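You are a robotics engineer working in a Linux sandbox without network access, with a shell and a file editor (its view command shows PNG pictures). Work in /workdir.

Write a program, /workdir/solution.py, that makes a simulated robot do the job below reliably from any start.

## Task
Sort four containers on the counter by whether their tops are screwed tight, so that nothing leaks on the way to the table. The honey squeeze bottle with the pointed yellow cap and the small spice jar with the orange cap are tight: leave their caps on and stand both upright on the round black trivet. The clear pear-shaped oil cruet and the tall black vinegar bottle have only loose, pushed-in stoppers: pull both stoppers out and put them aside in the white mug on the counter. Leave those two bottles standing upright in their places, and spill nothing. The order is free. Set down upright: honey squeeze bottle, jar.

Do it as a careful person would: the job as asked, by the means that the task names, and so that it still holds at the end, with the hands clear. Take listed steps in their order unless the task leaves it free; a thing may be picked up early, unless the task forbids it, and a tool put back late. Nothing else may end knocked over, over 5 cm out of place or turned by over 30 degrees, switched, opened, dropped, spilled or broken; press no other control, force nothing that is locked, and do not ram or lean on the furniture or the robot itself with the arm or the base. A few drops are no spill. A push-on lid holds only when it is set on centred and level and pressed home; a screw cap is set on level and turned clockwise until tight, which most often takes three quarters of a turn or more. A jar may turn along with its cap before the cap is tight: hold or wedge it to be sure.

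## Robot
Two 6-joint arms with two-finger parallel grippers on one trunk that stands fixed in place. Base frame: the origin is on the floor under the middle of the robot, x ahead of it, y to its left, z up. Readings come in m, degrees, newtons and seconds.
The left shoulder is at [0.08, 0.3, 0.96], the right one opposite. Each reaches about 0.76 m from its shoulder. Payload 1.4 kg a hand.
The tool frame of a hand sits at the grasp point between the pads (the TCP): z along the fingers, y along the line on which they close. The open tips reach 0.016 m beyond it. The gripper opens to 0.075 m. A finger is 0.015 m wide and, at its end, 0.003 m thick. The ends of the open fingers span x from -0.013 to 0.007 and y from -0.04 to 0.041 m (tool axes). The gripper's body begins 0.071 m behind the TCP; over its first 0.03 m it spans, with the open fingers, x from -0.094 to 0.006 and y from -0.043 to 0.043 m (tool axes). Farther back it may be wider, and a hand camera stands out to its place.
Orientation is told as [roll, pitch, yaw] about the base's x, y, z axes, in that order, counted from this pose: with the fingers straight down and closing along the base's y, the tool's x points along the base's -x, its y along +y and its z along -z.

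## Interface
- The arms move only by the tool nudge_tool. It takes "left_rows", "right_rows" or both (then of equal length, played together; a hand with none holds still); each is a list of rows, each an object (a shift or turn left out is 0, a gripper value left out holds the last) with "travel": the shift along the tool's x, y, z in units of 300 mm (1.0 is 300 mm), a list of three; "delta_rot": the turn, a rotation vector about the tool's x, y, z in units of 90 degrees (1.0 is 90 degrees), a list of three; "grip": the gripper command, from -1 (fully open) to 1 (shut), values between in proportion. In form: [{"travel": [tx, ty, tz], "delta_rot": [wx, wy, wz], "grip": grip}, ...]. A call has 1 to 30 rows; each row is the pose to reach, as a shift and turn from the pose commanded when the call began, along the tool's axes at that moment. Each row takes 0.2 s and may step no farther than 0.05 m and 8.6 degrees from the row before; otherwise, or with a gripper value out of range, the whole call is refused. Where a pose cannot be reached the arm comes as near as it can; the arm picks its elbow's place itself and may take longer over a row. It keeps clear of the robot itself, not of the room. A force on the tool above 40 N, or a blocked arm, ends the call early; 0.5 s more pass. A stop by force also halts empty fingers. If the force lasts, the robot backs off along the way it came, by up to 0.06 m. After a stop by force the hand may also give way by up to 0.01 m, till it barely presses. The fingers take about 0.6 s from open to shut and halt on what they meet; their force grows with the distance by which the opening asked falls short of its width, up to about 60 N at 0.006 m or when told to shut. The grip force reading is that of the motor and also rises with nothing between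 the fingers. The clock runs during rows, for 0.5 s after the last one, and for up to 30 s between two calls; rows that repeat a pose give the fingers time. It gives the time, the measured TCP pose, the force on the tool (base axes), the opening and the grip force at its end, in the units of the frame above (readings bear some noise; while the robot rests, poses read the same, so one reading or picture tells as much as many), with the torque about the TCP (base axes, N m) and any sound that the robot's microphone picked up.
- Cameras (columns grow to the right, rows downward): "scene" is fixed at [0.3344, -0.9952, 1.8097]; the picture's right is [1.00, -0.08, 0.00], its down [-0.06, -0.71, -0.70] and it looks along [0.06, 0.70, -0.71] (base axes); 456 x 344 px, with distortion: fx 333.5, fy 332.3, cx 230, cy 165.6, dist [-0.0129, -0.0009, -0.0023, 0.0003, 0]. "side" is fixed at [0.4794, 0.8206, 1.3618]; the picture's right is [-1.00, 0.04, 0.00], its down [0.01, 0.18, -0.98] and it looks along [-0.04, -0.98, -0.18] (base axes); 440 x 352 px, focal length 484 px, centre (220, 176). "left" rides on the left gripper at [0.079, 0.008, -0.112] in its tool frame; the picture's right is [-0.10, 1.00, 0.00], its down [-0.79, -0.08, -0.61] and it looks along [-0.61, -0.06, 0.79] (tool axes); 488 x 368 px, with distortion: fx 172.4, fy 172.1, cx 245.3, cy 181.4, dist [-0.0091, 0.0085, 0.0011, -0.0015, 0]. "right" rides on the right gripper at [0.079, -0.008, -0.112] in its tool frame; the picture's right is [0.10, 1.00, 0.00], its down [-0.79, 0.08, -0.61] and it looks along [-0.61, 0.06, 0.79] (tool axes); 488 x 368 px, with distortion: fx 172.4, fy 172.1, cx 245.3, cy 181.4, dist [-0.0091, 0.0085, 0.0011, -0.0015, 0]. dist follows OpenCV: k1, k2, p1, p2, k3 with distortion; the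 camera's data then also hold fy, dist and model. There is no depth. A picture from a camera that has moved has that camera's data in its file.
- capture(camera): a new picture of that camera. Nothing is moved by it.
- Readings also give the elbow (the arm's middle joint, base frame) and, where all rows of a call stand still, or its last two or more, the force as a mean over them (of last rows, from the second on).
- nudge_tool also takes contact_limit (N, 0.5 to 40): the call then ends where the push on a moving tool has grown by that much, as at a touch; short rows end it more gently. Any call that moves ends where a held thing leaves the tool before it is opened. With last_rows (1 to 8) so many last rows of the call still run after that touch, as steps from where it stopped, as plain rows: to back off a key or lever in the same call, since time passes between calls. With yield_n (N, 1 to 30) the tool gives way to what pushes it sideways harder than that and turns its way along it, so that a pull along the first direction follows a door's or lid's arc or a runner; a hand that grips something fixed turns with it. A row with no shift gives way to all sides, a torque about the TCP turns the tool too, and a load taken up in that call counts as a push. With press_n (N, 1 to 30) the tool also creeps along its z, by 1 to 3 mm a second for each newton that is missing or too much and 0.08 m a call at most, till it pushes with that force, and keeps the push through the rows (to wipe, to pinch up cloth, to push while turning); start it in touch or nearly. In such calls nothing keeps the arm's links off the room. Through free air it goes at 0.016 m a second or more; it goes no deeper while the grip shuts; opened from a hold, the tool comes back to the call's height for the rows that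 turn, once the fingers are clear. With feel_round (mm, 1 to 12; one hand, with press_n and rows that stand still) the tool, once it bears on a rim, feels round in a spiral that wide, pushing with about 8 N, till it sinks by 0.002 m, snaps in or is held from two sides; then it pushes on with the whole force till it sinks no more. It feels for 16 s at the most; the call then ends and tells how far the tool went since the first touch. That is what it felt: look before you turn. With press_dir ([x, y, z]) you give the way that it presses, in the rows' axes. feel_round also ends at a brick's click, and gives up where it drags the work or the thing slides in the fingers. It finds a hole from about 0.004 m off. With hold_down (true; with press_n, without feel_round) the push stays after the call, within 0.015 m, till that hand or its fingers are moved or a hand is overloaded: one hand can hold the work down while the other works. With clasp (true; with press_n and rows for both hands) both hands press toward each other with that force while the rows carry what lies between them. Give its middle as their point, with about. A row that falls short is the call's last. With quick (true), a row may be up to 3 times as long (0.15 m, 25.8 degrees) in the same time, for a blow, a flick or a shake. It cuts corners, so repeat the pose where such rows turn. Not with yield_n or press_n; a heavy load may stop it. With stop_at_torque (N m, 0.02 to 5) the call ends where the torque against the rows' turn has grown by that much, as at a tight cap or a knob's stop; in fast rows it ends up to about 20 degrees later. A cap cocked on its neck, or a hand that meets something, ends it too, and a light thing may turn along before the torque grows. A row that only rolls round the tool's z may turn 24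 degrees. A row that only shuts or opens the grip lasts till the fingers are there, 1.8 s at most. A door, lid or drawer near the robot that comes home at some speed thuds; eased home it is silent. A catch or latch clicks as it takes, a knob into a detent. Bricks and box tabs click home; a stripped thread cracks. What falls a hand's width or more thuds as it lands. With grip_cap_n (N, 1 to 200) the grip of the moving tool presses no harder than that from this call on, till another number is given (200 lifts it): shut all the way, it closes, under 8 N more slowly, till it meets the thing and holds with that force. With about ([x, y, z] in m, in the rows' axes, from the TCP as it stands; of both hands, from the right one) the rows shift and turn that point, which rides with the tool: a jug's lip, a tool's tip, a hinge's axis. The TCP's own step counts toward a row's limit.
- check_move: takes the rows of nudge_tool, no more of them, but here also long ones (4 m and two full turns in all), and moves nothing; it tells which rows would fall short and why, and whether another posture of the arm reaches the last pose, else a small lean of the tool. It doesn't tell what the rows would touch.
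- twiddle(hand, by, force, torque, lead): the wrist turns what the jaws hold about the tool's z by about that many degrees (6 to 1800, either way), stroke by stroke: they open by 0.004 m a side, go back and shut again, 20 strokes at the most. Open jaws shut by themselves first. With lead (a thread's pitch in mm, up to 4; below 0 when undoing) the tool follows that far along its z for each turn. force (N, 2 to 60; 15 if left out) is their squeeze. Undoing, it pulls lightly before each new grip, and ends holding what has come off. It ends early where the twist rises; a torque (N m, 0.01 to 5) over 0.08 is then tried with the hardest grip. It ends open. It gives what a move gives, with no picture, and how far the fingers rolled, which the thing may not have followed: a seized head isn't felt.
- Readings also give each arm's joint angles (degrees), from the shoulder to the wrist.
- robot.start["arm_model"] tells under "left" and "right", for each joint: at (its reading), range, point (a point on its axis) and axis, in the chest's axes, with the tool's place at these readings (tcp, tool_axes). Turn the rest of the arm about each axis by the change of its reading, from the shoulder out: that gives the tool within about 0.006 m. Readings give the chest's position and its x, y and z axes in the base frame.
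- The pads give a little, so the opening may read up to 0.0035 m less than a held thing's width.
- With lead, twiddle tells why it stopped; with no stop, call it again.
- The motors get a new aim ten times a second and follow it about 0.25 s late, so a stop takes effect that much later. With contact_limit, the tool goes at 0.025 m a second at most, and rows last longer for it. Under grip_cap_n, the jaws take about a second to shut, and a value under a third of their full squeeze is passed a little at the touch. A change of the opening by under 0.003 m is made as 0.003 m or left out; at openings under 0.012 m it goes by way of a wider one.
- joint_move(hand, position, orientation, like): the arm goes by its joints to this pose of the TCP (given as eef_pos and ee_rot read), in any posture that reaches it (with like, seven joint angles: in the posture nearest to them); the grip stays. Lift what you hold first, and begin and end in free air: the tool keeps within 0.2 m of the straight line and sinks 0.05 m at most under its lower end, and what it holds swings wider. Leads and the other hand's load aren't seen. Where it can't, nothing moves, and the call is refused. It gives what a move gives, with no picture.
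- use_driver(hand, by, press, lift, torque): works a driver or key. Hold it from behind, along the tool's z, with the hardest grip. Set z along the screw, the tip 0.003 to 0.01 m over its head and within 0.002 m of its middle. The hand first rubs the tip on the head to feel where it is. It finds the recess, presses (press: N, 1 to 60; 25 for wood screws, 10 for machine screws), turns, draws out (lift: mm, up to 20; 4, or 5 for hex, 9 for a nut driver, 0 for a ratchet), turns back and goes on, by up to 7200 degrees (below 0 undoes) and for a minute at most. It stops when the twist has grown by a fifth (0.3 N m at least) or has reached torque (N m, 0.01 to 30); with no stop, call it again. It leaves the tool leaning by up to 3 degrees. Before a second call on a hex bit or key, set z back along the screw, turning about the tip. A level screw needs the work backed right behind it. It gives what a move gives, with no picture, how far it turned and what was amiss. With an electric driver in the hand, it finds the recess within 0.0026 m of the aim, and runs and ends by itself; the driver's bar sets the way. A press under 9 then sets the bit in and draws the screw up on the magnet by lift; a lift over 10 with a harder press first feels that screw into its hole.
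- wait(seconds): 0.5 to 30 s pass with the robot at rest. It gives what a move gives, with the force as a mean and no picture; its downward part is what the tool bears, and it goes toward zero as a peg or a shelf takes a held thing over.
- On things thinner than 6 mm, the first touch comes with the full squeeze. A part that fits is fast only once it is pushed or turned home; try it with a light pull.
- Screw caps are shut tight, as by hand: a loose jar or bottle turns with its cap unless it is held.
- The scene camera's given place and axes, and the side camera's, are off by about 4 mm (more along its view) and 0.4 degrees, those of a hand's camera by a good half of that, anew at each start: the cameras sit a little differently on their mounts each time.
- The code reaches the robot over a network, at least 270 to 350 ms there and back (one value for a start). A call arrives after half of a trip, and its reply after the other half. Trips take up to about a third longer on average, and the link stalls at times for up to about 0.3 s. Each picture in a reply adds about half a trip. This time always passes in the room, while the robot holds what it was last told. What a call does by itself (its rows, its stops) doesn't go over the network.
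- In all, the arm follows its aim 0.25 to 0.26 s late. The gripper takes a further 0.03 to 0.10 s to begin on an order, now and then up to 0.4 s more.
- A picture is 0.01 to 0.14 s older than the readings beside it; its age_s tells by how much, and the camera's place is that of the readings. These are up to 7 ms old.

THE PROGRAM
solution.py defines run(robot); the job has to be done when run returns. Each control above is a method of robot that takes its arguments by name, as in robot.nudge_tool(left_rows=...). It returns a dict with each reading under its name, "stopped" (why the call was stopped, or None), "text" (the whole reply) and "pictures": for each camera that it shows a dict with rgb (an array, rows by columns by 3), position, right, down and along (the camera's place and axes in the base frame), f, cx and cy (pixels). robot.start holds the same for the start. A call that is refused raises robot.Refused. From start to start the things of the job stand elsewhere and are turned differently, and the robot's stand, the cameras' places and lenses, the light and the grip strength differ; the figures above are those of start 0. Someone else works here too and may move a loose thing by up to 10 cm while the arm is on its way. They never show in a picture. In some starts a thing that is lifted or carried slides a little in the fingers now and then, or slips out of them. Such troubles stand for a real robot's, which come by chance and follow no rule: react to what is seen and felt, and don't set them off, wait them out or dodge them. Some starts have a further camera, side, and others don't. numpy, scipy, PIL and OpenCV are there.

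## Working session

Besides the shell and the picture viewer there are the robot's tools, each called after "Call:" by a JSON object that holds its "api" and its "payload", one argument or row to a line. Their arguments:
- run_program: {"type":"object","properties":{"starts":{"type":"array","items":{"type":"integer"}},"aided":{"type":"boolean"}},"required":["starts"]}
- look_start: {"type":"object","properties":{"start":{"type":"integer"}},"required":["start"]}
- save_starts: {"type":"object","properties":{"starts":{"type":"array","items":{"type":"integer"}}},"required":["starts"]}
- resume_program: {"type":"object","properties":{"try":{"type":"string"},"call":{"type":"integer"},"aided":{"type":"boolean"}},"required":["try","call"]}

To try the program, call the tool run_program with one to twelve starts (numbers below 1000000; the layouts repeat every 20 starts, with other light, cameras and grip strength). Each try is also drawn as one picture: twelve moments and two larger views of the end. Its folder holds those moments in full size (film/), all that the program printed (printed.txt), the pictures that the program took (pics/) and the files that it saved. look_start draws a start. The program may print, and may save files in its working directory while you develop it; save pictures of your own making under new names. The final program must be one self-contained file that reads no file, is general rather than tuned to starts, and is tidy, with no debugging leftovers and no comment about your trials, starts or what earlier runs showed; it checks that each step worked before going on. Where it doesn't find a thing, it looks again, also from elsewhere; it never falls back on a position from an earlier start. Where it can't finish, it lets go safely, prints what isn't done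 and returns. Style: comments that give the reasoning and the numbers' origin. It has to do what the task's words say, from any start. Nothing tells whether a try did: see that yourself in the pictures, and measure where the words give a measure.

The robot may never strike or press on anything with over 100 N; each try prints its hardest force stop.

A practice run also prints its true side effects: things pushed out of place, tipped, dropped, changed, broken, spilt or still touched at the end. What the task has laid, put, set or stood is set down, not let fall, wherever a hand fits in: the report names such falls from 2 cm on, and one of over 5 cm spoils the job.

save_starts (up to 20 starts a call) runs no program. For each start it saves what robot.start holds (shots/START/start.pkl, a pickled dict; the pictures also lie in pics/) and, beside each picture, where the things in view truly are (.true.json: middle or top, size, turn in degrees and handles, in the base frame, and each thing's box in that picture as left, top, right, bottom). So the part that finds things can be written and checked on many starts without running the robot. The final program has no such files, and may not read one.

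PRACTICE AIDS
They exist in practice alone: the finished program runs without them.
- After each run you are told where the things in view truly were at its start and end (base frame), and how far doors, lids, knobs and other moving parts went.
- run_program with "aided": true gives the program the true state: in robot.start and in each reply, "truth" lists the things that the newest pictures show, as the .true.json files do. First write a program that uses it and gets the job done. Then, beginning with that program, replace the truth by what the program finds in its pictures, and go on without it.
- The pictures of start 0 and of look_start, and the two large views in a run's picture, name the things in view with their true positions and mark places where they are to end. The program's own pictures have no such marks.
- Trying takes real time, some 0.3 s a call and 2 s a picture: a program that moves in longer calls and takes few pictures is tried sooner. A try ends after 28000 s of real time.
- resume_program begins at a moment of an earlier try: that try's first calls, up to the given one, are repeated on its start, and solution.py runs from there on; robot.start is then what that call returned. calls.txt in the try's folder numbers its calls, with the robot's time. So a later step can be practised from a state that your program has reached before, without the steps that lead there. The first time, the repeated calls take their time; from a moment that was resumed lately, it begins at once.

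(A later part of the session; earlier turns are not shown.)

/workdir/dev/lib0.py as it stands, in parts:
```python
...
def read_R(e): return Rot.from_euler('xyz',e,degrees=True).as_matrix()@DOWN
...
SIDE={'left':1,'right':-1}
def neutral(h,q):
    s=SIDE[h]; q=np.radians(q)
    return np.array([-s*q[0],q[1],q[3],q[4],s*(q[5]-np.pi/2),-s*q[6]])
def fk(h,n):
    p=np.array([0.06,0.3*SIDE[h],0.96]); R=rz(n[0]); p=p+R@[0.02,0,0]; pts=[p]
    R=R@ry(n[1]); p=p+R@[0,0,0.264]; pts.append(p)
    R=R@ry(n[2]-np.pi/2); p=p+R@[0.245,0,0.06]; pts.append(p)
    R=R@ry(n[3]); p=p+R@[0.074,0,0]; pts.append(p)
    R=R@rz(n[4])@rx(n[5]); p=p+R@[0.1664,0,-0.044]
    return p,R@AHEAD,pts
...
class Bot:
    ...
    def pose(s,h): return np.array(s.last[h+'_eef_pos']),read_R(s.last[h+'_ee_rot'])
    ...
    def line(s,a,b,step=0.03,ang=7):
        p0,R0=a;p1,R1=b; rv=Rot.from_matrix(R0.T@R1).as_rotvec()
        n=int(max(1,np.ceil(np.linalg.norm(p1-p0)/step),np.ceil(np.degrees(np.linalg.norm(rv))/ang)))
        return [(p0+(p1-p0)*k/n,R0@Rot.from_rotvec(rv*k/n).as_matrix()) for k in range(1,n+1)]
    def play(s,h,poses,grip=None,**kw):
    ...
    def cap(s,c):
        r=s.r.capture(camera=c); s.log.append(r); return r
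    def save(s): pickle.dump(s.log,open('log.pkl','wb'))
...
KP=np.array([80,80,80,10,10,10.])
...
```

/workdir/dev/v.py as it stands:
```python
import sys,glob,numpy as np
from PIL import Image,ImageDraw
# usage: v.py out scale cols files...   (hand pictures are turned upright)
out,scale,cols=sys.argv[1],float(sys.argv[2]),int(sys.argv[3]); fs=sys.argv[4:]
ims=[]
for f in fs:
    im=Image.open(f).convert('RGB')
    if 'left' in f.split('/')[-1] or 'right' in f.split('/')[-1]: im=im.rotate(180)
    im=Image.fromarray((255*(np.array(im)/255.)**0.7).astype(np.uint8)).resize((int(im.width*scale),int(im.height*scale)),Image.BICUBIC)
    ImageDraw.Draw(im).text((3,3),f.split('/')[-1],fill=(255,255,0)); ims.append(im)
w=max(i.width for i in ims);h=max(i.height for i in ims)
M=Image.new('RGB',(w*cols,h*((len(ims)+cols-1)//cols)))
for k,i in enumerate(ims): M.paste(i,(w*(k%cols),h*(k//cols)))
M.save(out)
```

```bash
cd /workdir; cat > dev/vp0.py <<'E'
exec(open('dev/lib0.py').read())
import cv2,glob
def segs(pic,hand):
    g=(255*(pic['rgb'].astype(np.float32).mean(2)/255)**0.6).astype(np.uint8)
    L=cv2.createLineSegmentDetector(cv2.LSD_REFINE_STD).detect(g)[0].reshape(-1,2,2).astype(float)
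    ln=np.linalg.norm(L[:,0]-L[:,1],axis=1); mid=L.mean(1)
    keep=ln>14
    if hand: keep&=~((abs(mid[:,0]-245)<150)&(mid[:,1]>150)&((mid[:,1]<320)|(abs(mid[:,0]-245)<85)))
    L=L[keep];ln=ln[keep]
    K=np.array([[pic['f'],0,pic['cx']],[0,pic.get('fy',pic['f']),pic['cy']],[0,0,1]])
    u=cv2.undistortPoints(L.reshape(-1,1,2),K,np.array(pic.get('dist',np.zeros(5)))).reshape(-1,2,2)
    r=np.concatenate([u,np.ones((len(u),2,1))],2); r/=np.linalg.norm(r,axis=2,keepdims=True)
    n=np.cross(r[:,0],r[:,1]); n/=np.linalg.norm(n,axis=1,keepdims=True)
    R=np.array([pic['right'],pic['down'],pic['along']]).T
    return n@R.T,ln,L
def level(pic,hand=True):
    n,ln,L=segs(pic,hand)
    g=np.radians(np.arange(-8,8.1,1)); D=np.stack(np.meshgrid(g,g,g,indexing='ij'),-1).reshape(-1,3)
    Q=Rot.from_rotvec(D).as_matrix()
    e=np.abs(np.einsum('gij,nj->gni',Q,n)).min(2)
    sc=(ln*np.exp(-0.5*(e/np.radians(0.8))**2)).sum(1)
    Q=Q[np.argmax(sc)]
    for it in range(15):
        m=n@Q.T; k=np.abs(m).argmin(1); r=m[np.arange(len(m)),k]
        sig=np.hypot(np.radians(0.15),0.25/ln)
        w=1/sig**2/(1+(r/(1.5*sig))**2)**2
        J=np.cross(m,np.eye(3)[k]); H=J.T@(w[:,None]*J)
        Q=Rot.from_rotvec(-np.linalg.solve(H+np.eye(3),J.T@(w*r))).as_matrix()@Q
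    return Q,np.degrees(np.sqrt(np.diag(np.linalg.inv(H)))),len(n)
if __name__=='__main__':
    import sys
    for f in sys.argv[1:]:
        last=None
        for r in pickle.load(open(f,'rb')):
            if 'time' in r: last=r
            for c,pic in r.get('pictures',{}).items():
                Q,s,N=level(pic,c in SIDE); d=Rot.from_matrix(Q).as_rotvec()
                if c in SIDE:
                    n=neutral(c,last[c+'_joint angles']); R=read_R(last[c+'_ee_rot'])
                    print(c.ljust(6),'world',np.round(np.degrees(d),1),'tool',np.round(np.degrees(R.T@d),1),'+-',np.round(s,2),N,'q',np.round(np.degrees(n)))
                else: print(c.ljust(6),'world',np.round(np.degrees(d),1),'+-',np.round(s,2),N)
E
python3 dev/vp0.py runs/004_start0/log.pkl runs/007_start0/log.pkl runs/009_start0/log.pkl
```

```text
scene  world [ 0.2 -0.  -0.5] +- [0.09 0.07 0.06] 226
right  world [-0.1 -0.7 -7. ] tool [ 0.1 -0.7  7. ] +- [0.11 0.07 0.11] 93 q [-36.   1.  91.  88.   0. -37.]
left   world [ 1.  -0.4  5.2] tool [-1.  -0.5 -5.2] +- [0.14 0.12 0.08] 146 q [-0.  5. 87. 88. -0.  0.]
side   world [-0.1  0.3  0.2] +- [0.21 0.08 0.23] 207
right  world [ 5.2 -0.4 -5.3] tool [-0.1 -0.3  7.4] +- [0.06 0.1  0.17] 164 q [ -1. -18.  74.  81.   0.  -0.]
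left   world [-3.8  1.3  3.3] tool [-0.8 -0.1 -5.1] +- [0.06 0.11 0.09] 163 q [-20.   9.  53.  58.   0.  -0.]
left   world [-3.7  1.4  3.3] tool [-0.8  0.1 -5.1] +- [0.06 0.11 0.1 ] 169 q [-20.  17.  52.  52.   0.  -0.]
left   world [-3.7  1.5  3.1] tool [-0.7  0.2 -5.1] +- [0.06 0.12 0.1 ] 168 q [-20.  21.  50.  50.   0.  -0.]
side   world [-0.   0.3  0.1] +- [0.16 0.07 0.14] 217
scene  world [ 0.2 -0.  -0.5] +- [0.09 0.07 0.06] 226
right  world [-0.1 -0.7 -7. ] tool [ 0.1 -0.7  7. ] +- [0.11 0.07 0.11] 93 q [-36.   1.  91.  88.   0. -37.]
left   world [ 1.  -0.4  5.2] tool [-1.  -0.5 -5.2] +- [0.14 0.12 0.08] 146 q [-0.  5. 87. 88. -0.  0.]
side   world [-0.1  0.3  0.2] +- [0.21 0.08 0.23] 207
left   world [-4.8  1.7  1.9] tool [-0.9 -0.1 -5.3] +- [0.07 0.11 0.08] 156 q [-20.  10.  85.   5.   0.   0.]
left   world [-4.7  1.6  1.8] tool [-0.9 -0.1 -5.2] +- [0.07 0.1  0.08] 160 q [-20.  10.  85.   5.   0.  -0.]
left   world [-4.3  1.9  2.5] tool [-0.9  0.3 -5.2] +- [0.08 0.1  0.09] 168 q [-20.  16.  66.  25.   0.   0.]
side   world [-0.   0.3  0. ] +- [0.17 0.07 0.16] 196
right  world [ 7.   1.6 -1.2] tool [-0.1 -0.2  7.2] +- [0.07 0.13 0.16] 180 q [14.  4. 84. 12.  0. -0.]
right  world [ 6.9  1.5 -1.3] tool [ 0.  -0.1  7.1] +- [0.07 0.12 0.16] 172 q [14.  5. 84. 12. -1. -1.]
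right  world [ 6.6  1.4 -2.1] tool [ 0.  -0.2  7.1] +- [0.06 0.11 0.15] 187 q [14. 12. 63. 32. -0. -1.]
side   world [-0.1  0.3  0.1] +- [0.17 0.07 0.15] 200
right  world [ 4.7 -0.7  0.8] tool [-1.6 -1.8  4.1] +- [0.1  0.12 0.17] 145 q [14.  5. 87.  9.  0. -0.]
right  world [ 4.6 -0.9  1.2] tool [-1.9 -2.   3.9] +- [0.09 0.12 0.18] 164 q [14.  5. 86.  9. -0. -1.]
right  world [6.7 1.  2.5] tool [-0.2 -0.6  7.2] +- [0.09 0.09 0.1 ] 111 q [14. -0. 81. -9. -0. -1.]
scene  world [ 0.1  0.1 -0.5] +- [0.09 0.06 0.06] 191
right  world [ 3.7 -0.9 -6. ] tool [-0.2 -0.4  7.1] +- [0.09 0.14 0.15] 130 q [-9.  8. 67. 75.  0.  0.]
right  world [ 3.8 -2.3 -6.2] tool [-0.6 -1.7  7.4] +- [0.1  0.18 0.14] 132 q [-9.  4. 91. 56.  0.  0.]
scene  world [ 0.2  0.1 -0.5] +- [0.09 0.07 0.06] 207
right  world [ 3.7 -1.  -6.1] tool [-0.2 -0.4  7.2] +- [0.09 0.15 0.17] 132 q [-9.  8. 66. 75. -0.  0.]
```

```bash
cd /workdir; cat > dev/a2.py <<'E'
import sys; sys.path.insert(0,'dev')
from vp0 import *
for s in range(40):
    r=pickle.load(open(f'shots/{s}/start.pkl','rb')); o=f'{s:2d} '
    for c in ('left','right','scene','side'):
        Q,sg,N=level(r['pictures'][c],c in SIDE); d=Rot.from_matrix(Q).as_rotvec()
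        if c in SIDE: d=read_R(r[c+'_ee_rot']).T@d
        o+=f"{c} "+' '.join(f'{v:5.1f}' for v in np.degrees(d))+' | '
    print(o)
E
python3 dev/a2.py
```

```text
 0 left  -1.0  -0.5  -5.2 | right   0.1  -0.7   7.0 | scene   0.2  -0.0  -0.5 | side  -0.1   0.3   0.2 | 
 1 left   0.1  -1.2   0.0 | right  -0.8   1.2  -1.7 | scene  -0.1  -0.3  -0.4 | side   0.1   0.1  -0.3 | 
 2 left   1.5   1.1   1.1 | right   1.4  -2.3  -5.7 | scene  -0.3   0.1   0.3 | side   0.0  -0.3  -0.1 | 
 3 left   1.4  -4.4  -1.5 | right  -3.5   1.7   3.8 | scene  -0.3  -0.0  -0.2 | side   0.0  -0.0  -0.2 | 
 4 left  -1.0   0.8   4.4 | right  -1.3   2.2   2.5 | scene   0.1   0.2  -0.1 | side  -0.1  -0.1   0.1 | 
 5 left  -3.1  -0.9   1.4 | right   0.7   2.2  -1.7 | scene  -0.3  -0.4  -0.0 | side  -0.1  -0.0   0.2 | 
 6 left   0.8   0.5  -0.5 | right  -0.9  -2.8  -1.3 | scene   0.0   0.0   0.4 | side  -0.2  -0.1   0.2 | 
 7 left   1.6   0.3   0.8 | right  -0.8  -1.2   0.3 | scene   0.1  -0.1  -0.1 | side   0.3  -0.1  -0.2 | 
 8 left  -1.5   2.2  -4.8 | right   0.6  -0.7   0.7 | scene  -0.0   0.1  -0.0 | side  -0.3  -0.1   0.0 | 
 9 left   0.6   2.3   0.4 | right  -0.7  -2.0   1.1 | scene   0.1   0.0  -0.0 | side   0.1  -0.2  -0.4 | 
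10 left   2.0  -1.2   0.7 | right   0.7   2.8   4.9 | scene  -0.3  -0.3  -0.1 | side  -0.3   0.1   0.1 | 
11 left  -1.2  -5.6   2.8 | right   0.2   1.3   0.9 | scene   0.1  -0.3   0.1 | side   0.1  -0.1  -0.2 | 
12 left  -0.1  -2.1   4.7 | right   1.2  -1.6  -1.0 | scene  -0.3   0.4  -0.3 | side   0.0   0.0  -0.2 | 
13 left  -2.2  -3.3  -0.5 | right   1.5   1.0  -7.7 | scene   0.1   0.2  -0.2 | side   0.1   0.0   0.3 | 
14 left  -2.4   2.2  -2.6 | right  -0.4  -0.9   0.4 | scene   0.1   0.2   0.1 | side   0.2  -0.0   0.1 | 
15 left   1.0   0.5   2.8 | right   1.5   3.0   0.2 | scene  -0.1  -0.3  -0.1 | side   0.2   0.1  -0.3 | 
16 left   2.8   1.4  -3.8 | right  -1.5  -0.8  -0.4 | scene   0.0  -0.0  -0.1 | side  -0.1   0.1  -0.1 | 
17 left  -0.4   3.5   1.6 | right  -2.7   0.0   1.2 | scene  -0.2  -0.2   0.1 | side  -0.0  -0.1  -0.1 | 
18 left   0.9  -1.6   0.7 | right   1.6   3.0   1.1 | scene  -0.1   0.0   0.1 | side   0.2   0.0  -0.3 | 
19 left  -0.1   1.5  -1.9 | right  -1.7  -0.3   0.0 | scene   0.2  -0.1  -0.0 | side  -0.1   0.0  -0.2 | 
20 left  -0.7  -0.6  -5.4 | right  -0.1  -0.9   6.9 | scene   0.2  -0.1  -0.3 | side   0.0   0.2  -0.2 | 
21 left  -0.2  -1.2   0.0 | right  -1.1   1.3  -1.6 | scene  -0.6  -0.1  -0.5 | side   0.1   0.2  -0.1 | 
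22 left   1.9   1.2   1.2 | right   1.2  -2.5  -5.5 | scene  -0.2  -0.2  -0.2 | side   0.1  -0.0  -0.0 | 
23 left   1.3  -4.3  -1.5 | right  -3.7   1.5   3.7 | scene   0.4   0.1  -0.3 | side   0.3  -0.1  -0.2 | 
24 left  -1.0   0.5   4.4 | right  -1.5   2.3   2.7 | scene  -0.2  -0.1  -0.2 | side  -0.5   0.3   0.4 | 
25 left  -3.2  -0.9   1.3 | right   0.8   2.1  -1.9 | scene  -0.1   0.2   0.2 | side   0.2  -0.2  -0.1 | 
26 left   1.6   0.3  -0.1 | right  -1.1  -3.0  -1.5 | scene  -0.3  -0.2  -0.3 | side   0.1  -0.0  -0.0 | 
27 left   1.3   0.3   1.0 | right  -1.0  -0.7   0.1 | scene   0.1  -0.3  -0.3 | side  -0.1  -0.3  -0.1 | 
28 left  -1.6   2.3  -5.2 | right   0.5  -0.6   0.9 | scene  -0.4   1.0  -0.7 | side   0.1  -0.2   0.2 | 
29 left   0.5   2.3   0.7 | right  -0.5  -1.6   0.8 | scene   0.2  -0.0  -0.2 | side  -0.2   0.1  -0.1 | 
30 left   2.0  -1.3   0.4 | right  -0.4   3.7   2.5 | scene  -0.1  -0.1  -0.1 | side   0.1  -0.1  -0.2 | 
31 left  -1.5  -5.0   2.4 | right  -0.2   1.4   0.7 | scene  -0.2  -0.2  -0.2 | side  -0.1  -0.2  -0.2 | 
32 left   0.2  -2.4   4.9 | right   0.8  -1.7  -0.7 | scene  -0.1  -0.1   0.1 | side  -0.0  -0.1  -0.3 | 
33 left  -1.9  -3.1  -0.6 | right   1.7   0.9  -7.4 | scene   0.0  -0.3  -0.0 | side   0.1   0.4  -0.1 | 
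34 left  -1.9   1.8  -2.2 | right  -0.0  -0.9   0.8 | scene  -0.1  -0.5   0.3 | side   0.1   0.1  -0.2 | 
35 left   1.5   0.2   3.4 | right   1.2   3.1  -0.1 | scene   0.1   0.5  -0.2 | side  -0.2   0.1   0.2 | 
36 left   2.3   1.3  -3.4 | right  -1.6  -1.1  -0.9 | scene  -0.1  -0.1   0.0 | side  -0.0   0.0  -0.1 | 
37 left  -0.2   2.9   1.7 | right  -2.4  -0.3   1.2 | scene  -0.1   0.4  -0.3 | side   0.2  -0.1   0.0 | 
38 left   0.4  -1.6   0.3 | right   1.5   3.2   1.3 | scene   0.1   0.2  -0.3 | side   0.0   0.2  -0.1 | 
39 left   0.0   1.7  -2.2 | right  -1.9  -0.2  -0.3 | scene  -0.2   0.1  -0.3 | side  -0.0  -0.1  -0.1 | 
```

```bash
cd /workdir
cat > dev/bb.py <<'E'
import sys; sys.path.insert(0,'dev')
from vp0 import *
import json
from PIL import Image,ImageDraw
def truths(s):
    T={}
    for k in (s%20,s%20+20):
      for f in glob.glob(f'shots/{k}/pics/*.true.json'):
        for t in json.load(open(f))['things']:
            if 'centre' in t: T[t['name']]=t
    return T
def proj(pic,R,c,P):
    q=(P-c)@R; x=q[...,0]/q[...,2]; y=q[...,1]/q[...,2]; k1,k2,p1,p2,_=pic.get('dist',np.zeros(5)); r2=x*x+y*y; f=1+k1*r2+k2*r2*r2
    return pic['f']*(x*f+2*p1*x*y+p2*(r2+2*x*x))+pic['cx'], pic.get('fy',pic['f'])*(y*f+p1*(r2+2*y*y)+2*p2*x*y)+pic['cy']
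def board(pic,R,c,xy,z0,z1,w,res=0.00035):
    d=np.r_[xy,0]-c; d[2]=0; d/=np.linalg.norm(d); t=np.array([d[1],-d[0],0])
    U,Z=np.meshgrid(np.arange(-w,w,res),np.arange(z1,z0,-res))
    P=np.r_[xy,0]+U[...,None]*t+Z[...,None]*[0,0,1]
    u,v=proj(pic,R,c,P); im=cv2.remap(pic['rgb'],u.astype(np.float32),v.astype(np.float32),cv2.INTER_CUBIC)
    im=Image.fromarray((255*(im/255.)**0.6).astype(np.uint8)); D=ImageDraw.Draw(im)
    for z in np.arange(np.ceil(z0*100)/100,z1,0.01):
        D.line([(0,(z1-z)/res),(6,(z1-z)/res)],fill=(0,255,0)); 
        if round(z*100)%2==0: D.text((7,(z1-z)/res-5),f'{(z-0.93)*1000:.0f}',fill=(0,255,0))
        for x in np.arange(-0.04,0.041,0.01): D.point(((x+w)/res,(z1-z)/res),fill=(255,0,0)); D.point(((x+w)/res+1,(z1-z)/res),fill=(255,0,0))
    return np.array(im)
if __name__=='__main__':
    out=[]
    for s,n in [(2,'olive oil cruet'),(12,'olive oil cruet'),(0,'balsamic vinegar bottle'),(2,'honey bottle'),(22,'turmeric jar'),(2,'white mug')]:
        pic=pickle.load(open(f'shots/{s}/start.pkl','rb'))['pictures']['side']; T=truths(s)
        R=level(pic,False)[0]@np.array([pic['right'],pic['down'],pic['along']]).T
        xy=np.array(T[n]['centre'][:2])
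        if n=='white mug': a=np.radians(T[n]['yaw']); xy=xy+0.017*np.array([np.cos(a),np.sin(a)])
        out.append(board(pic,R,pic['position'],xy,0.91,1.25,0.05))
    Image.fromarray(np.concatenate(out,1)).save('dev/z.png')
E
python3 dev/bb.py
```

```text
(no output)
```

View /workdir/dev/z.png

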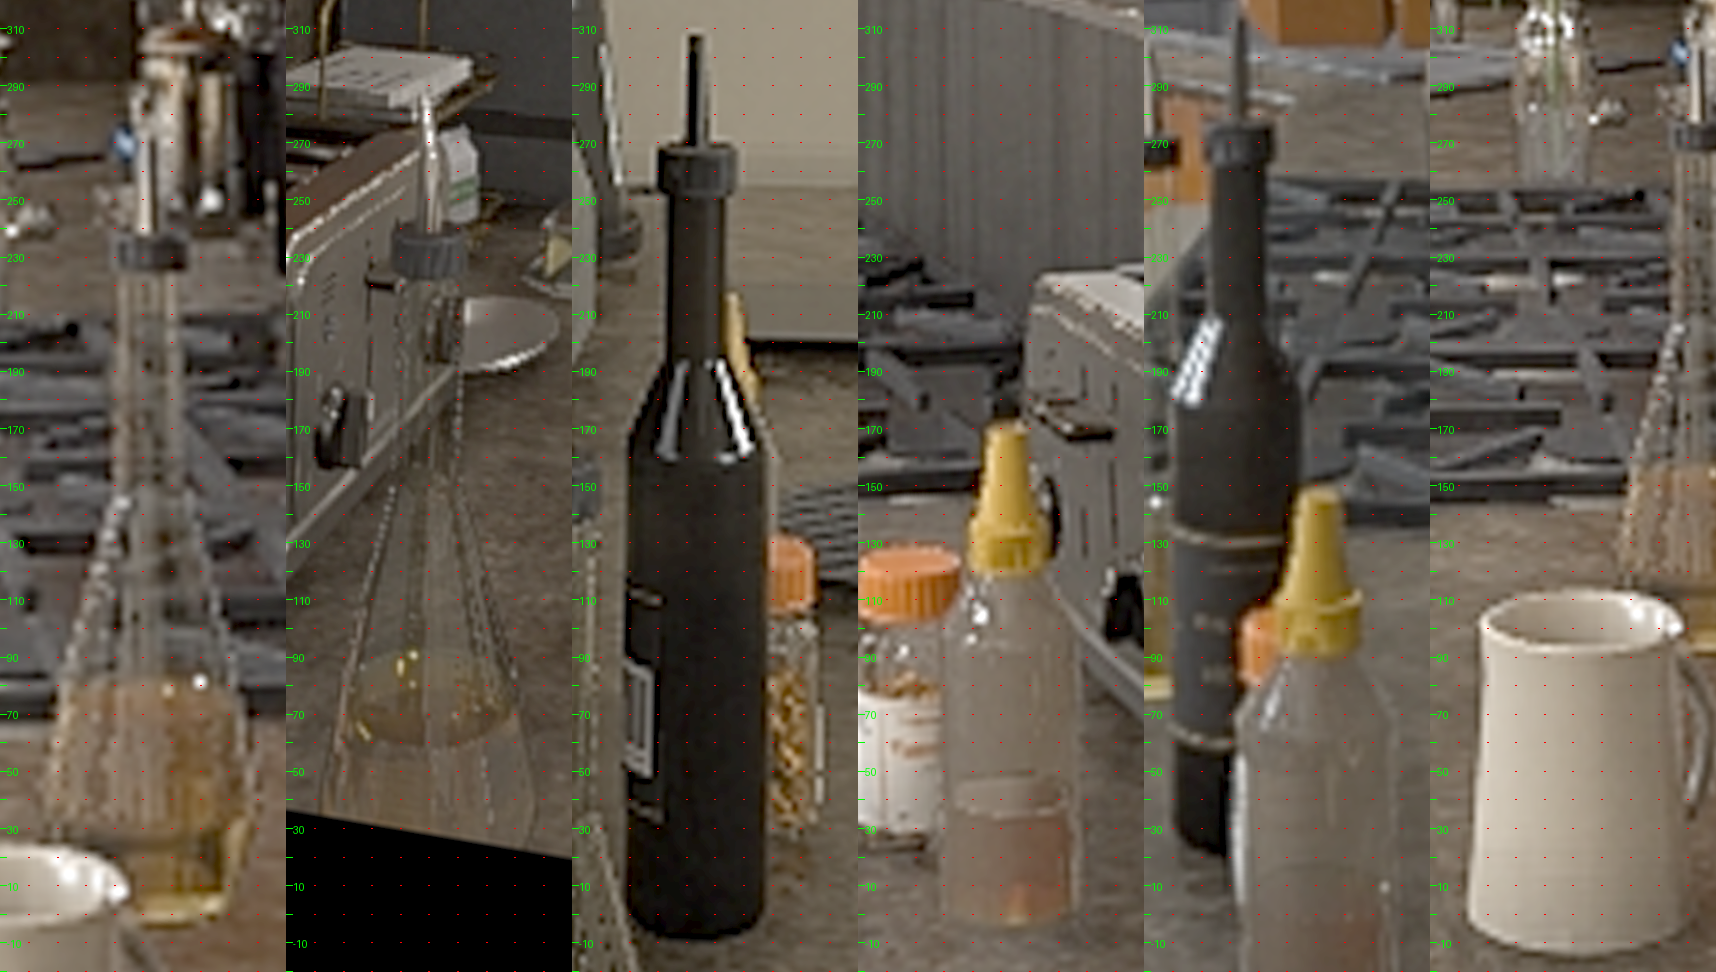

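```bash
cd /workdir; cat > dev/a3.py <<'E'
import sys; sys.path.insert(0,'dev')
from bb import *
L=pickle.load(open('runs/007_start0/log.pkl','rb'))
last=None;out=[]
for r in L[1:]:
    if 'time' in r: last=r
    if 'side' in r.get('pictures',{}):
        pic=r['pictures']['side']; R=level(pic,False)[0]@np.array([pic['right'],pic['down'],pic['along']]).T
        p=np.array(last['left_eef_pos']);T=read_R(last['left_ee_rot'])
        res=0.0005
        Z,X=np.meshgrid(np.arange(0.04,-0.42,-res),np.arange(-0.18,0.13,res))
        u,v=proj(pic,R,pic['position'],p+Z[...,None]*T[:,2]+X[...,None]*T[:,0]+0.01*T[:,1])
        im=cv2.remap(pic['rgb'],u.astype(np.float32),v.astype(np.float32),cv2.INTER_CUBIC)
        im=Image.fromarray((255*(im/255.)**0.6).astype(np.uint8)); D=ImageDraw.Draw(im)
        for z in np.arange(-0.4,0.03,0.02):
            D.text(((0.04-z)/res-8,0),f'{z*1000:.0f}',fill=(0,255,0))
            for x in np.arange(-0.16,0.13,0.02):
                D.ellipse([(0.04-z)/res-1,(x+0.18)/res-1,(0.04-z)/res+1,(x+0.18)/res+1],fill=(255,0,0)); D.text((0,(x+0.18)/res-5),f'{x*1000:.0f}',fill=(0,255,0))
        out.append(np.array(im)); break
pic=pickle.load(open('shots/2/start.pkl','rb'))['pictures']['right']
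im=Image.fromarray((255*(pic['rgb'][140:350,90:400]/255.)**0.5).astype(np.uint8)).resize((930,630),Image.BICUBIC)
M=Image.new('RGB',(1850,630)); M.paste(Image.fromarray(out[0]),(0,0)); M.paste(im,(920,0)); M.save('dev/z.png')
E
python3 dev/a3.py
```

```text
(no output)
```

View /workdir/dev/z.png

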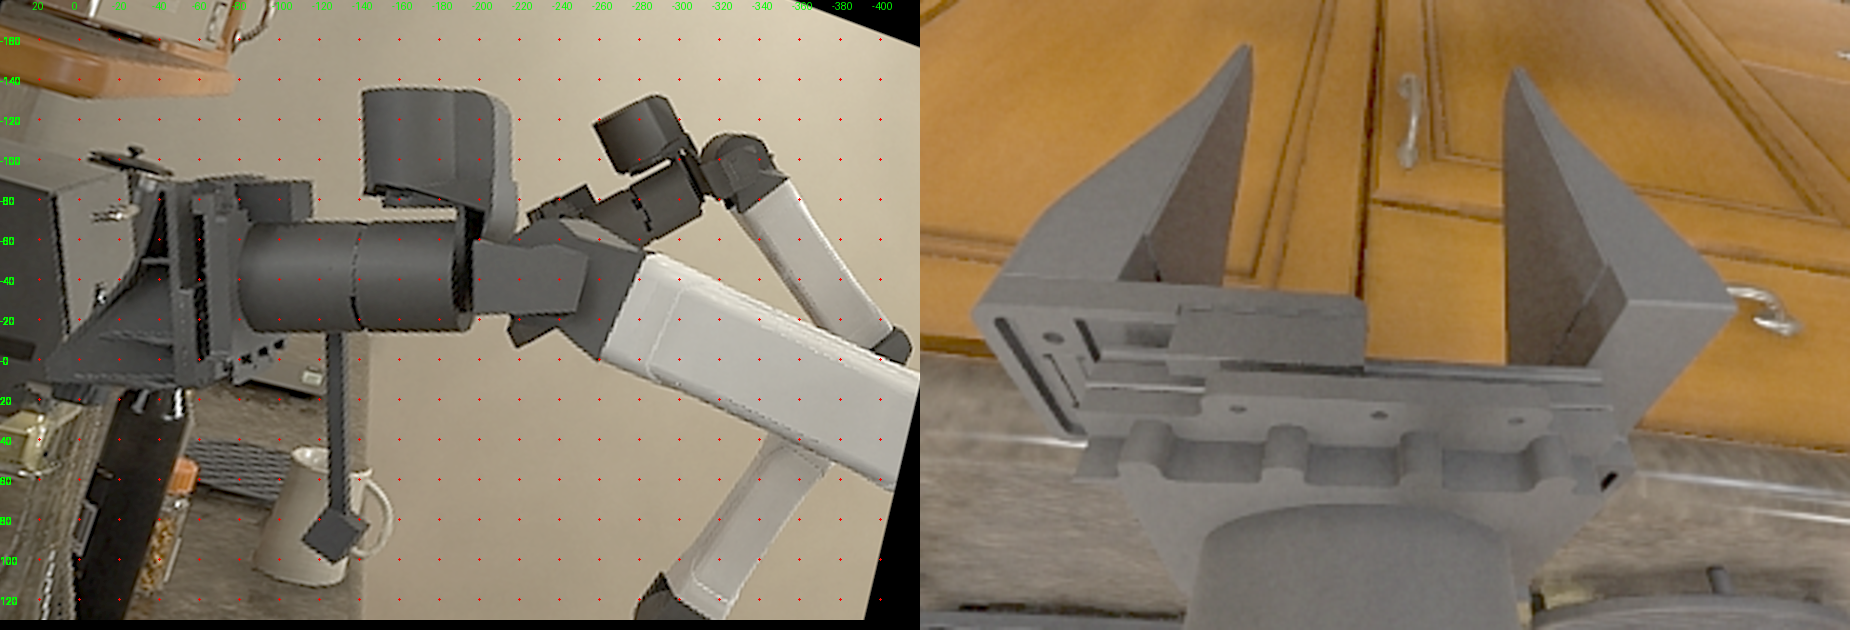

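```bash
cd /workdir; cat > dev/e9.py <<'E'
def jpath(h,na,nb,step=0.04,ang=7.5):
    for n in range(1,200):
        P=[fk(h,na+(nb-na)*k/n)[:2] for k in range(n+1)]
        if all(np.linalg.norm(P[k][0]-P[k+1][0])<step and np.degrees(Rot.from_matrix(P[k][1].T@P[k+1][1]).magnitude())<ang for k in range(n)): return P[1:]
def run(robot):
    import builtins; pr=builtins.print; builtins.print=lambda *a,**k:None
    b=Bot(robot)
    for h,s in SIDE.items():
        n=neutral(h,b.last[h+'_joint angles'])
        for q,grip in (([0,-35,85,80,0,0],1),([-s*35,-25,80,80,0,0],1),([-s*50,-25,118,20,s*45,0],1),([-s*20,-32,80,70,-s*20,s*50],-1),([s*10,-35,100,75,0,0],-1),([0,-35,85,80,0,0],1)):
            q=np.radians(q); b.play(h,jpath(h,n,q),grip); n=q; b.cap(h)
    b.cap('scene'); b.cap('side'); b.save(); builtins.print=pr
E
cat dev/lib0.py dev/e9.py > solution.py; python3 - <<'E'
exec(open('/workdir/dev/lib0.py').read())
s=1
for q in ([0,-35,85,80,0,0],[-s*35,-25,80,80,0,0],[-s*50,-25,118,20,s*45,0],[-s*20,-32,80,70,-s*20,s*50],[s*10,-35,100,75,0,0]):
    p,R,_=fk('left',np.radians(q)); print(p,R[:,2],p+R@[.079,0,-.112])
E
```

```text
[0.2336 0.3    1.1915] [ 0.766   0.     -0.6428] [0.097  0.3    1.2029]
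[0.235  0.1775 1.1878] [ 0.5792 -0.4056 -0.7071] [0.1243 0.255  1.2112]
[0.3529 0.134  1.131 ] [ 0.9601 -0.0441 -0.2763] [0.2255 0.1626 1.0892]
[0.2603 0.2002 1.2539] [ 0.6627 -0.6052 -0.4412] [0.2003 0.3234 1.2487]
[0.2433 0.3323 1.1217] [ 0.633   0.1116 -0.766 ] [0.1128 0.3093 1.1568]
```

Call:
{"api": "run_program", "payload": {
  "starts": [3,11,13,17,2,5]
}}

```text
start 3: the program ran to its end; ended at 34 s after 26 calls; force stops 0; side effects: none; picture: runs/011_start3/film.png
truly, at the start (base frame, m): honey bottle middle [0.576, -0.267, 0.997], turned -127.0 degrees; trivet top [0.476, -0.467, 0.948], turned 95.0 degrees; turmeric jar middle [0.572, -0.153, 0.98], turned -160.0 degrees; olive oil cruet middle [0.567, 0.273, 1.047], turned -106.0 degrees; olive oil cruet stopper middle [0.567, 0.273, 1.184], turned -106.0 degrees; white mug middle [0.417, -0.203, 0.981], turned -111.0 degrees; balsamic vinegar bottle middle [0.52, 0.049, 1.062], turned -95.0 degrees; balsamic vinegar bottle stopper middle [0.52, 0.049, 1.21], turned -95.0 degrees; trivet middle [0.476, -0.467, 0.939], turned 95.0 degrees; rear right burner knob middle [0.308, 0.574, 0.774], turned to 0.0 degrees (shut 0.0, open 180.0); honey bottle cap middle [0.576, -0.267, 1.075], turned -127.0 degrees; right top drawer middle [0.568, 0.114, 0.806], slid to 0.0 (shut 0.0, open 0.38); far right drawer middle [0.568, -0.354, 0.806], slid to 0.0 (shut 0.0, open 0.38); right burner grate middle [0.65, 0.551, 0.917], turned -90.0 degrees; front right burner knob middle [0.308, 0.661, 0.774], turned to 0.0 degrees (shut 0.0, open 180.0); turmeric jar cap middle [0.572, -0.153, 1.024], turned -160.0 degrees
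truly, at the end (base frame, m): honey bottle middle [0.576, -0.267, 0.997], turned -127.0 degrees; trivet top [0.476, -0.467, 0.948], turned 95.0 degrees; turmeric jar middle [0.572, -0.153, 0.98], turned -160.0 degrees; olive oil cruet middle [0.567, 0.273, 1.047], turned -106.0 degrees; olive oil cruet stopper middle [0.567, 0.273, 1.184], turned -106.0 degrees; white mug middle [0.417, -0.203, 0.981], turned -111.0 degrees; balsamic vinegar bottle middle [0.52, 0.049, 1.062], turned -95.0 degrees; balsamic vinegar bottle stopper middle [0.52, 0.049, 1.21], turned -95.0 degrees; honey bottle cap middle [0.576, -0.267, 1.075], turned -127.0 degrees; trivet middle [0.476, -0.467, 0.939], turned 95.0 degrees; turmeric jar cap middle [0.572, -0.153, 1.024], turned -160.0 degrees
truly, parts that move: rear right burner knob turns from 0 (shut) to 180 (open) degrees: 0 at the start, 0 to 0 on the way, 0 at the end; right top drawer slides from 0 (shut) to 380 (open) mm: 0 at the start, 0 to 0 on the way, 0 at the end; far right drawer slides from 0 (shut) to 380 (open) mm: 0 at the start, 0 to 0 on the way, 0 at the end; front right burner knob turns from 0 (shut) to 180 (open) degrees: 0 at the start, 0 to 0 on the way, 0 at the end; left toaster cancel button slides from 0 (shut) to 2 (open) mm: -0 at the start, -0 to -0 on the way, -0 at the end; left browning dial turns from -125 (shut) to 125 (open) degrees: 25 at the start, 25 to 25 on the way, 25 at the end; right toaster cancel button slides from 0 (shut) to 2 (open) mm: -0 at the start, -0 to -0 on the way, -0 at the end; microwave door turns from 0 (shut) to 92 (open) degrees: 0.2 at the start, 0.2 to 0.2 on the way, 0.2 at the end

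start 11: the program ran to its end; ended at 38 s after 26 calls; force stops 0; side effects: none; picture: runs/011_start11/film.png
truly, at the start (base frame, m): honey bottle middle [0.762, -0.136, 0.997], turned 15.0 degrees; trivet top [0.651, -0.329, 0.948], turned -77.0 degrees; turmeric jar middle [0.749, -0.043, 0.98], turned -154.0 degrees; olive oil cruet middle [0.623, 0.355, 1.047], turned -41.0 degrees; olive oil cruet stopper middle [0.623, 0.355, 1.184], turned -41.0 degrees; white mug middle [0.567, -0.105, 0.981], turned -139.0 degrees; balsamic vinegar bottle middle [0.666, 0.063, 1.062], turned -74.0 degrees; balsamic vinegar bottle stopper middle [0.666, 0.063, 1.21], turned -74.0 degrees; trivet middle [0.651, -0.329, 0.939], turned -77.0 degrees; far right drawer middle [0.718, -0.303, 0.806], slid to 0.0 (shut 0.0, open 0.38); rear right burner knob middle [0.458, 0.624, 0.774], turned to 0.0 degrees (shut 0.0, open 180.0); right top drawer middle [0.718, 0.164, 0.806], slid to 0.0 (shut 0.0, open 0.38); glass butter dish middle [0.835, -0.31, 0.936], turned -96.0 degrees; honey bottle cap middle [0.762, -0.136, 1.075], turned 15.0 degrees; butter middle [0.835, -0.307, 0.95], turned -96.0 degrees; butter dish cover middle [0.835, -0.31, 0.961], turned -96.0 degrees
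truly, at the end (base frame, m): honey bottle middle [0.762, -0.136, 0.997], turned 15.0 degrees; trivet top [0.651, -0.329, 0.948], turned -77.0 degrees; turmeric jar middle [0.749, -0.043, 0.98], turned -154.0 degrees; olive oil cruet middle [0.623, 0.355, 1.047], turned -41.0 degrees; olive oil cruet stopper middle [0.623, 0.355, 1.184], turned -41.0 degrees; white mug middle [0.567, -0.105, 0.981], turned -139.0 degrees; balsamic vinegar bottle middle [0.666, 0.063, 1.062], turned -74.0 degrees; balsamic vinegar bottle stopper middle [0.666, 0.063, 1.21], turned -74.0 degrees
truly, parts that move: far right drawer slides from 0 (shut) to 380 (open) mm: 0 at the start, 0 to 0 on the way, 0 at the end; rear right burner knob turns from 0 (shut) to 180 (open) degrees: 0 at the start, 0 to 0 on the way, 0 at the end; right top drawer slides from 0 (shut) to 380 (open) mm: 0 at the start, 0 to 0 on the way, 0 at the end

start 13: the program ran to its end; ended at 36 s after 26 calls; force stops 0; side effects: none; picture: runs/011_start13/film.png
truly, at the start (base frame, m): honey bottle middle [0.613, 0.087, 0.997], turned -9.0 degrees; trivet top [0.566, -0.245, 0.948], turned 23.0 degrees; turmeric jar middle [0.649, 0.22, 0.98], turned 69.0 degrees; olive oil cruet middle [0.5, 0.369, 1.047], turned -89.0 degrees; olive oil cruet stopper middle [0.5, 0.369, 1.184], turned -89.0 degrees; white mug middle [0.504, 0.225, 0.981], turned -25.0 degrees; balsamic vinegar bottle middle [0.667, 0.298, 1.062], turned -179.0 degrees; balsamic vinegar bottle stopper middle [0.667, 0.298, 1.21], turned -179.0 degrees; trivet middle [0.566, -0.245, 0.939], turned 23.0 degrees; right top drawer middle [0.668, 0.314, 0.806], slid to 0.0 (shut 0.0, open 0.38); turmeric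 jar cap middle [0.649, 0.22, 1.024], turned 69.0 degrees; far right drawer middle [0.668, -0.153, 0.806], slid to 0.0 (shut 0.0, open 0.38); honey bottle cap middle [0.613, 0.087, 1.075], turned -9.0 degrees
truly, at the end (base frame, m): honey bottle middle [0.613, 0.087, 0.997], turned -9.0 degrees; trivet top [0.566, -0.245, 0.948], turned 23.0 degrees; turmeric jar middle [0.649, 0.22, 0.98], turned 69.0 degrees; olive oil cruet middle [0.5, 0.369, 1.047], turned -89.0 degrees; olive oil cruet stopper middle [0.5, 0.369, 1.184], turned -89.0 degrees; white mug middle [0.504, 0.225, 0.981], turned -25.0 degrees; balsamic vinegar bottle middle [0.667, 0.298, 1.062], turned -179.0 degrees; balsamic vinegar bottle stopper middle [0.667, 0.298, 1.21], turned -179.0 degrees; trivet middle [0.566, -0.245, 0.939], turned 23.0 degrees
truly, parts that move: right top drawer slides from 0 (shut) to 380 (open) mm: 0 at the start, 0 to 0 on the way, 0 at the end; far right drawer slides from 0 (shut) to 380 (open) mm: 0 at the start, 0 to 0 on the way, 0 at the end

start 17: the program ran to its end; ended at 34 s after 26 calls; force stops 0; side effects: none; picture: runs/011_start17/film.png
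truly, at the start (base frame, m): honey bottle middle [0.738, -0.075, 0.997], turned -155.0 degrees; trivet top [0.664, -0.3, 0.948], turned 96.0 degrees; turmeric jar middle [0.757, 0.02, 0.98], turned 70.0 degrees; olive oil cruet middle [0.636, 0.28, 1.047], turned 145.0 degrees; olive oil cruet stopper middle [0.636, 0.28, 1.184], turned 145.0 degrees; white mug middle [0.605, -0.119, 0.981], turned -19.0 degrees; balsamic vinegar bottle middle [0.583, 0.16, 1.062], turned 121.0 degrees; balsamic vinegar bottle stopper middle [0.583, 0.16, 1.21], turned 121.0 degrees; trivet middle [0.664, -0.3, 0.939], turned 96.0 degrees; far right drawer middle [0.718, -0.303, 0.806], slid to 0.0 (shut 0.0, open 0.38); rear right burner knob middle [0.458, 0.624, 0.774], turned to 0.0 degrees (shut 0.0, open 180.0); right top drawer middle [0.718, 0.164, 0.806], slid to 0.0 (shut 0.0, open 0.38); glass butter dish middle [0.835, -0.31, 0.936], turned -96.0 degrees; butter middle [0.835, -0.307, 0.95], turned -96.0 degrees; butter dish cover middle [0.835, -0.31, 0.961], turned -96.0 degrees
truly, at the end (base frame, m): honey bottle middle [0.738, -0.075, 0.997], turned -155.0 degrees; trivet top [0.664, -0.3, 0.948], turned 96.0 degrees; turmeric jar middle [0.757, 0.02, 0.98], turned 70.0 degrees; olive oil cruet middle [0.636, 0.28, 1.047], turned 145.0 degrees; olive oil cruet stopper middle [0.636, 0.28, 1.184], turned 145.0 degrees; white mug middle [0.605, -0.119, 0.981], turned -19.0 degrees; balsamic vinegar bottle middle [0.583, 0.16, 1.062], turned 121.0 degrees; balsamic vinegar bottle stopper middle [0.583, 0.16, 1.21], turned 121.0 degrees
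truly, parts that move: far right drawer slides from 0 (shut) to 380 (open) mm: 0 at the start, 0 to 0 on the way, 0 at the end; rear right burner knob turns from 0 (shut) to 180 (open) degrees: 0 at the start, 0 to 0 on the way, 0 at the end; right top drawer slides from 0 (shut) to 380 (open) mm: 0 at the start, 0 to 0 on the way, 0 at the end

start 2: the program ran to its end; ended at 34 s after 26 calls; force stops 0; side effects: none; picture: runs/011_start2/film.png
truly, at the start (base frame, m): honey bottle middle [0.709, 0.114, 0.997], turned -63.0 degrees; trivet top [0.617, -0.051, 0.948], turned -97.0 degrees; turmeric jar middle [0.694, 0.193, 0.98], turned 9.0 degrees; olive oil cruet middle [0.605, 0.422, 1.047], turned -13.0 degrees; olive oil cruet stopper middle [0.605, 0.422, 1.184], turned -13.0 degrees; white mug middle [0.532, 0.138, 0.981], turned -139.0 degrees; balsamic vinegar bottle middle [0.663, 0.265, 1.062], turned -164.0 degrees; balsamic vinegar bottle stopper middle [0.663, 0.265, 1.21], turned -164.0 degrees; right top drawer middle [0.668, 0.414, 0.806], slid to 0.0 (shut 0.0, open 0.38); trivet middle [0.617, -0.051, 0.939], turned -97.0 degrees; turmeric jar cap middle [0.694, 0.193, 1.024], turned 9.0 degrees; far right drawer middle [0.668, -0.053, 0.806], slid to 0.0 (shut 0.0, open 0.38); kitchen scale middle [0.63, -0.6, 0.939], turned -90.0 degrees
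truly, at the end (base frame, m): honey bottle middle [0.709, 0.114, 0.997], turned -63.0 degrees; trivet top [0.617, -0.051, 0.948], turned -97.0 degrees; turmeric jar middle [0.694, 0.193, 0.98], turned 9.0 degrees; olive oil cruet middle [0.605, 0.422, 1.047], turned -13.0 degrees; olive oil cruet stopper middle [0.605, 0.422, 1.184], turned -13.0 degrees; white mug middle [0.532, 0.138, 0.981], turned -139.0 degrees; balsamic vinegar bottle middle [0.663, 0.265, 1.062], turned -164.0 degrees; balsamic vinegar bottle stopper middle [0.663, 0.265, 1.21], turned -164.0 degrees
truly, parts that move: right top drawer slides from 0 (shut) to 380 (open) mm: 0 at the start, 0 to 0 on the way, 0 at the end; far right drawer slides from 0 (shut) to 380 (open) mm: 0 at the start, 0 to 0 on the way, 0 at the end; microwave door button turns from 0 (shut) to 12 (open) degrees: -0 at the start, -0 to -0 on the way, -0 at the end

start 5: the program ran to its end; ended at 35 s after 26 calls; force stops 0; side effects: none; picture: runs/011_start5/film.png
truly, at the start (base frame, m): honey bottle middle [0.618, -0.085, 0.997], turned -96.0 degrees; trivet top [0.49, -0.309, 0.948], turned -40.0 degrees; turmeric jar middle [0.573, 0.068, 0.98], turned -2.0 degrees; olive oil cruet middle [0.58, 0.278, 1.047], turned -90.0 degrees; olive oil cruet stopper middle [0.58, 0.278, 1.184], turned -90.0 degrees; white mug middle [0.458, -0.058, 0.981], turned 24.0 degrees; balsamic vinegar bottle middle [0.436, 0.161, 1.062], turned -4.0 degrees; balsamic vinegar bottle stopper middle [0.436, 0.161, 1.21], turned -4.0 degrees; trivet middle [0.49, -0.309, 0.939], turned -40.0 degrees; turmeric jar cap middle [0.573, 0.068, 1.024], turned -2.0 degrees; right top drawer middle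 [0.568, 0.214, 0.806], slid to 0.0 (shut 0.0, open 0.38); left browning dial middle [0.703, 0.187, 0.993], turned to 25.0 degrees (shut -125.0, open 125.0); left toaster cancel button middle [0.71, 0.187, 1.042], slid to -0.0 (shut 0.0, open 0.002)
truly, at the end (base frame, m): honey bottle middle [0.618, -0.085, 0.997], turned -96.0 degrees; trivet top [0.49, -0.309, 0.948], turned -40.0 degrees; turmeric jar middle [0.573, 0.068, 0.98], turned -2.0 degrees; olive oil cruet middle [0.58, 0.278, 1.047], turned -90.0 degrees; olive oil cruet stopper middle [0.58, 0.278, 1.184], turned -90.0 degrees; white mug middle [0.458, -0.058, 0.981], turned 24.0 degrees; balsamic vinegar bottle middle [0.436, 0.161, 1.062], turned -4.0 degrees; balsamic vinegar bottle stopper middle [0.436, 0.161, 1.21], turned -4.0 degrees; trivet middle [0.49, -0.309, 0.939], turned -40.0 degrees; turmeric jar cap middle [0.573, 0.068, 1.024], turned -2.0 degrees
truly, parts that move: right top drawer slides from 0 (shut) to 380 (open) mm: 0 at the start, 0 to 0 on the way, 0 at the end; left browning dial turns from -125 (shut) to 125 (open) degrees: 25 at the start, 25 to 25 on the way, 25 at the end; left toaster cancel button slides from 0 (shut) to 2 (open) mm: -0 at the start, -0 to -0 on the way, -0 at the end; right toaster cancel button slides from 0 (shut) to 2 (open) mm: -0 at the start, -0 to -0 on the way, -0 at the end; right browning dial turns from -125 (shut) to 125 (open) degrees: 25 at the start, 25 to 25 on the way, 25 at the end; microwave door turns from 0 (shut) to 92 (open) degrees: 0.2 at the start, 0.2 to 0.2 on the way, 0.2 at the end; microwave door button turns from 0 (shut) to 12 (open) degrees: -0 at the start, -0 to -0 on the way, -0 at the end; far right drawer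 slides from 0 (shut) to 380 (open) mm: 0 at the start, 0 to 0 on the way, 0 at the end
```

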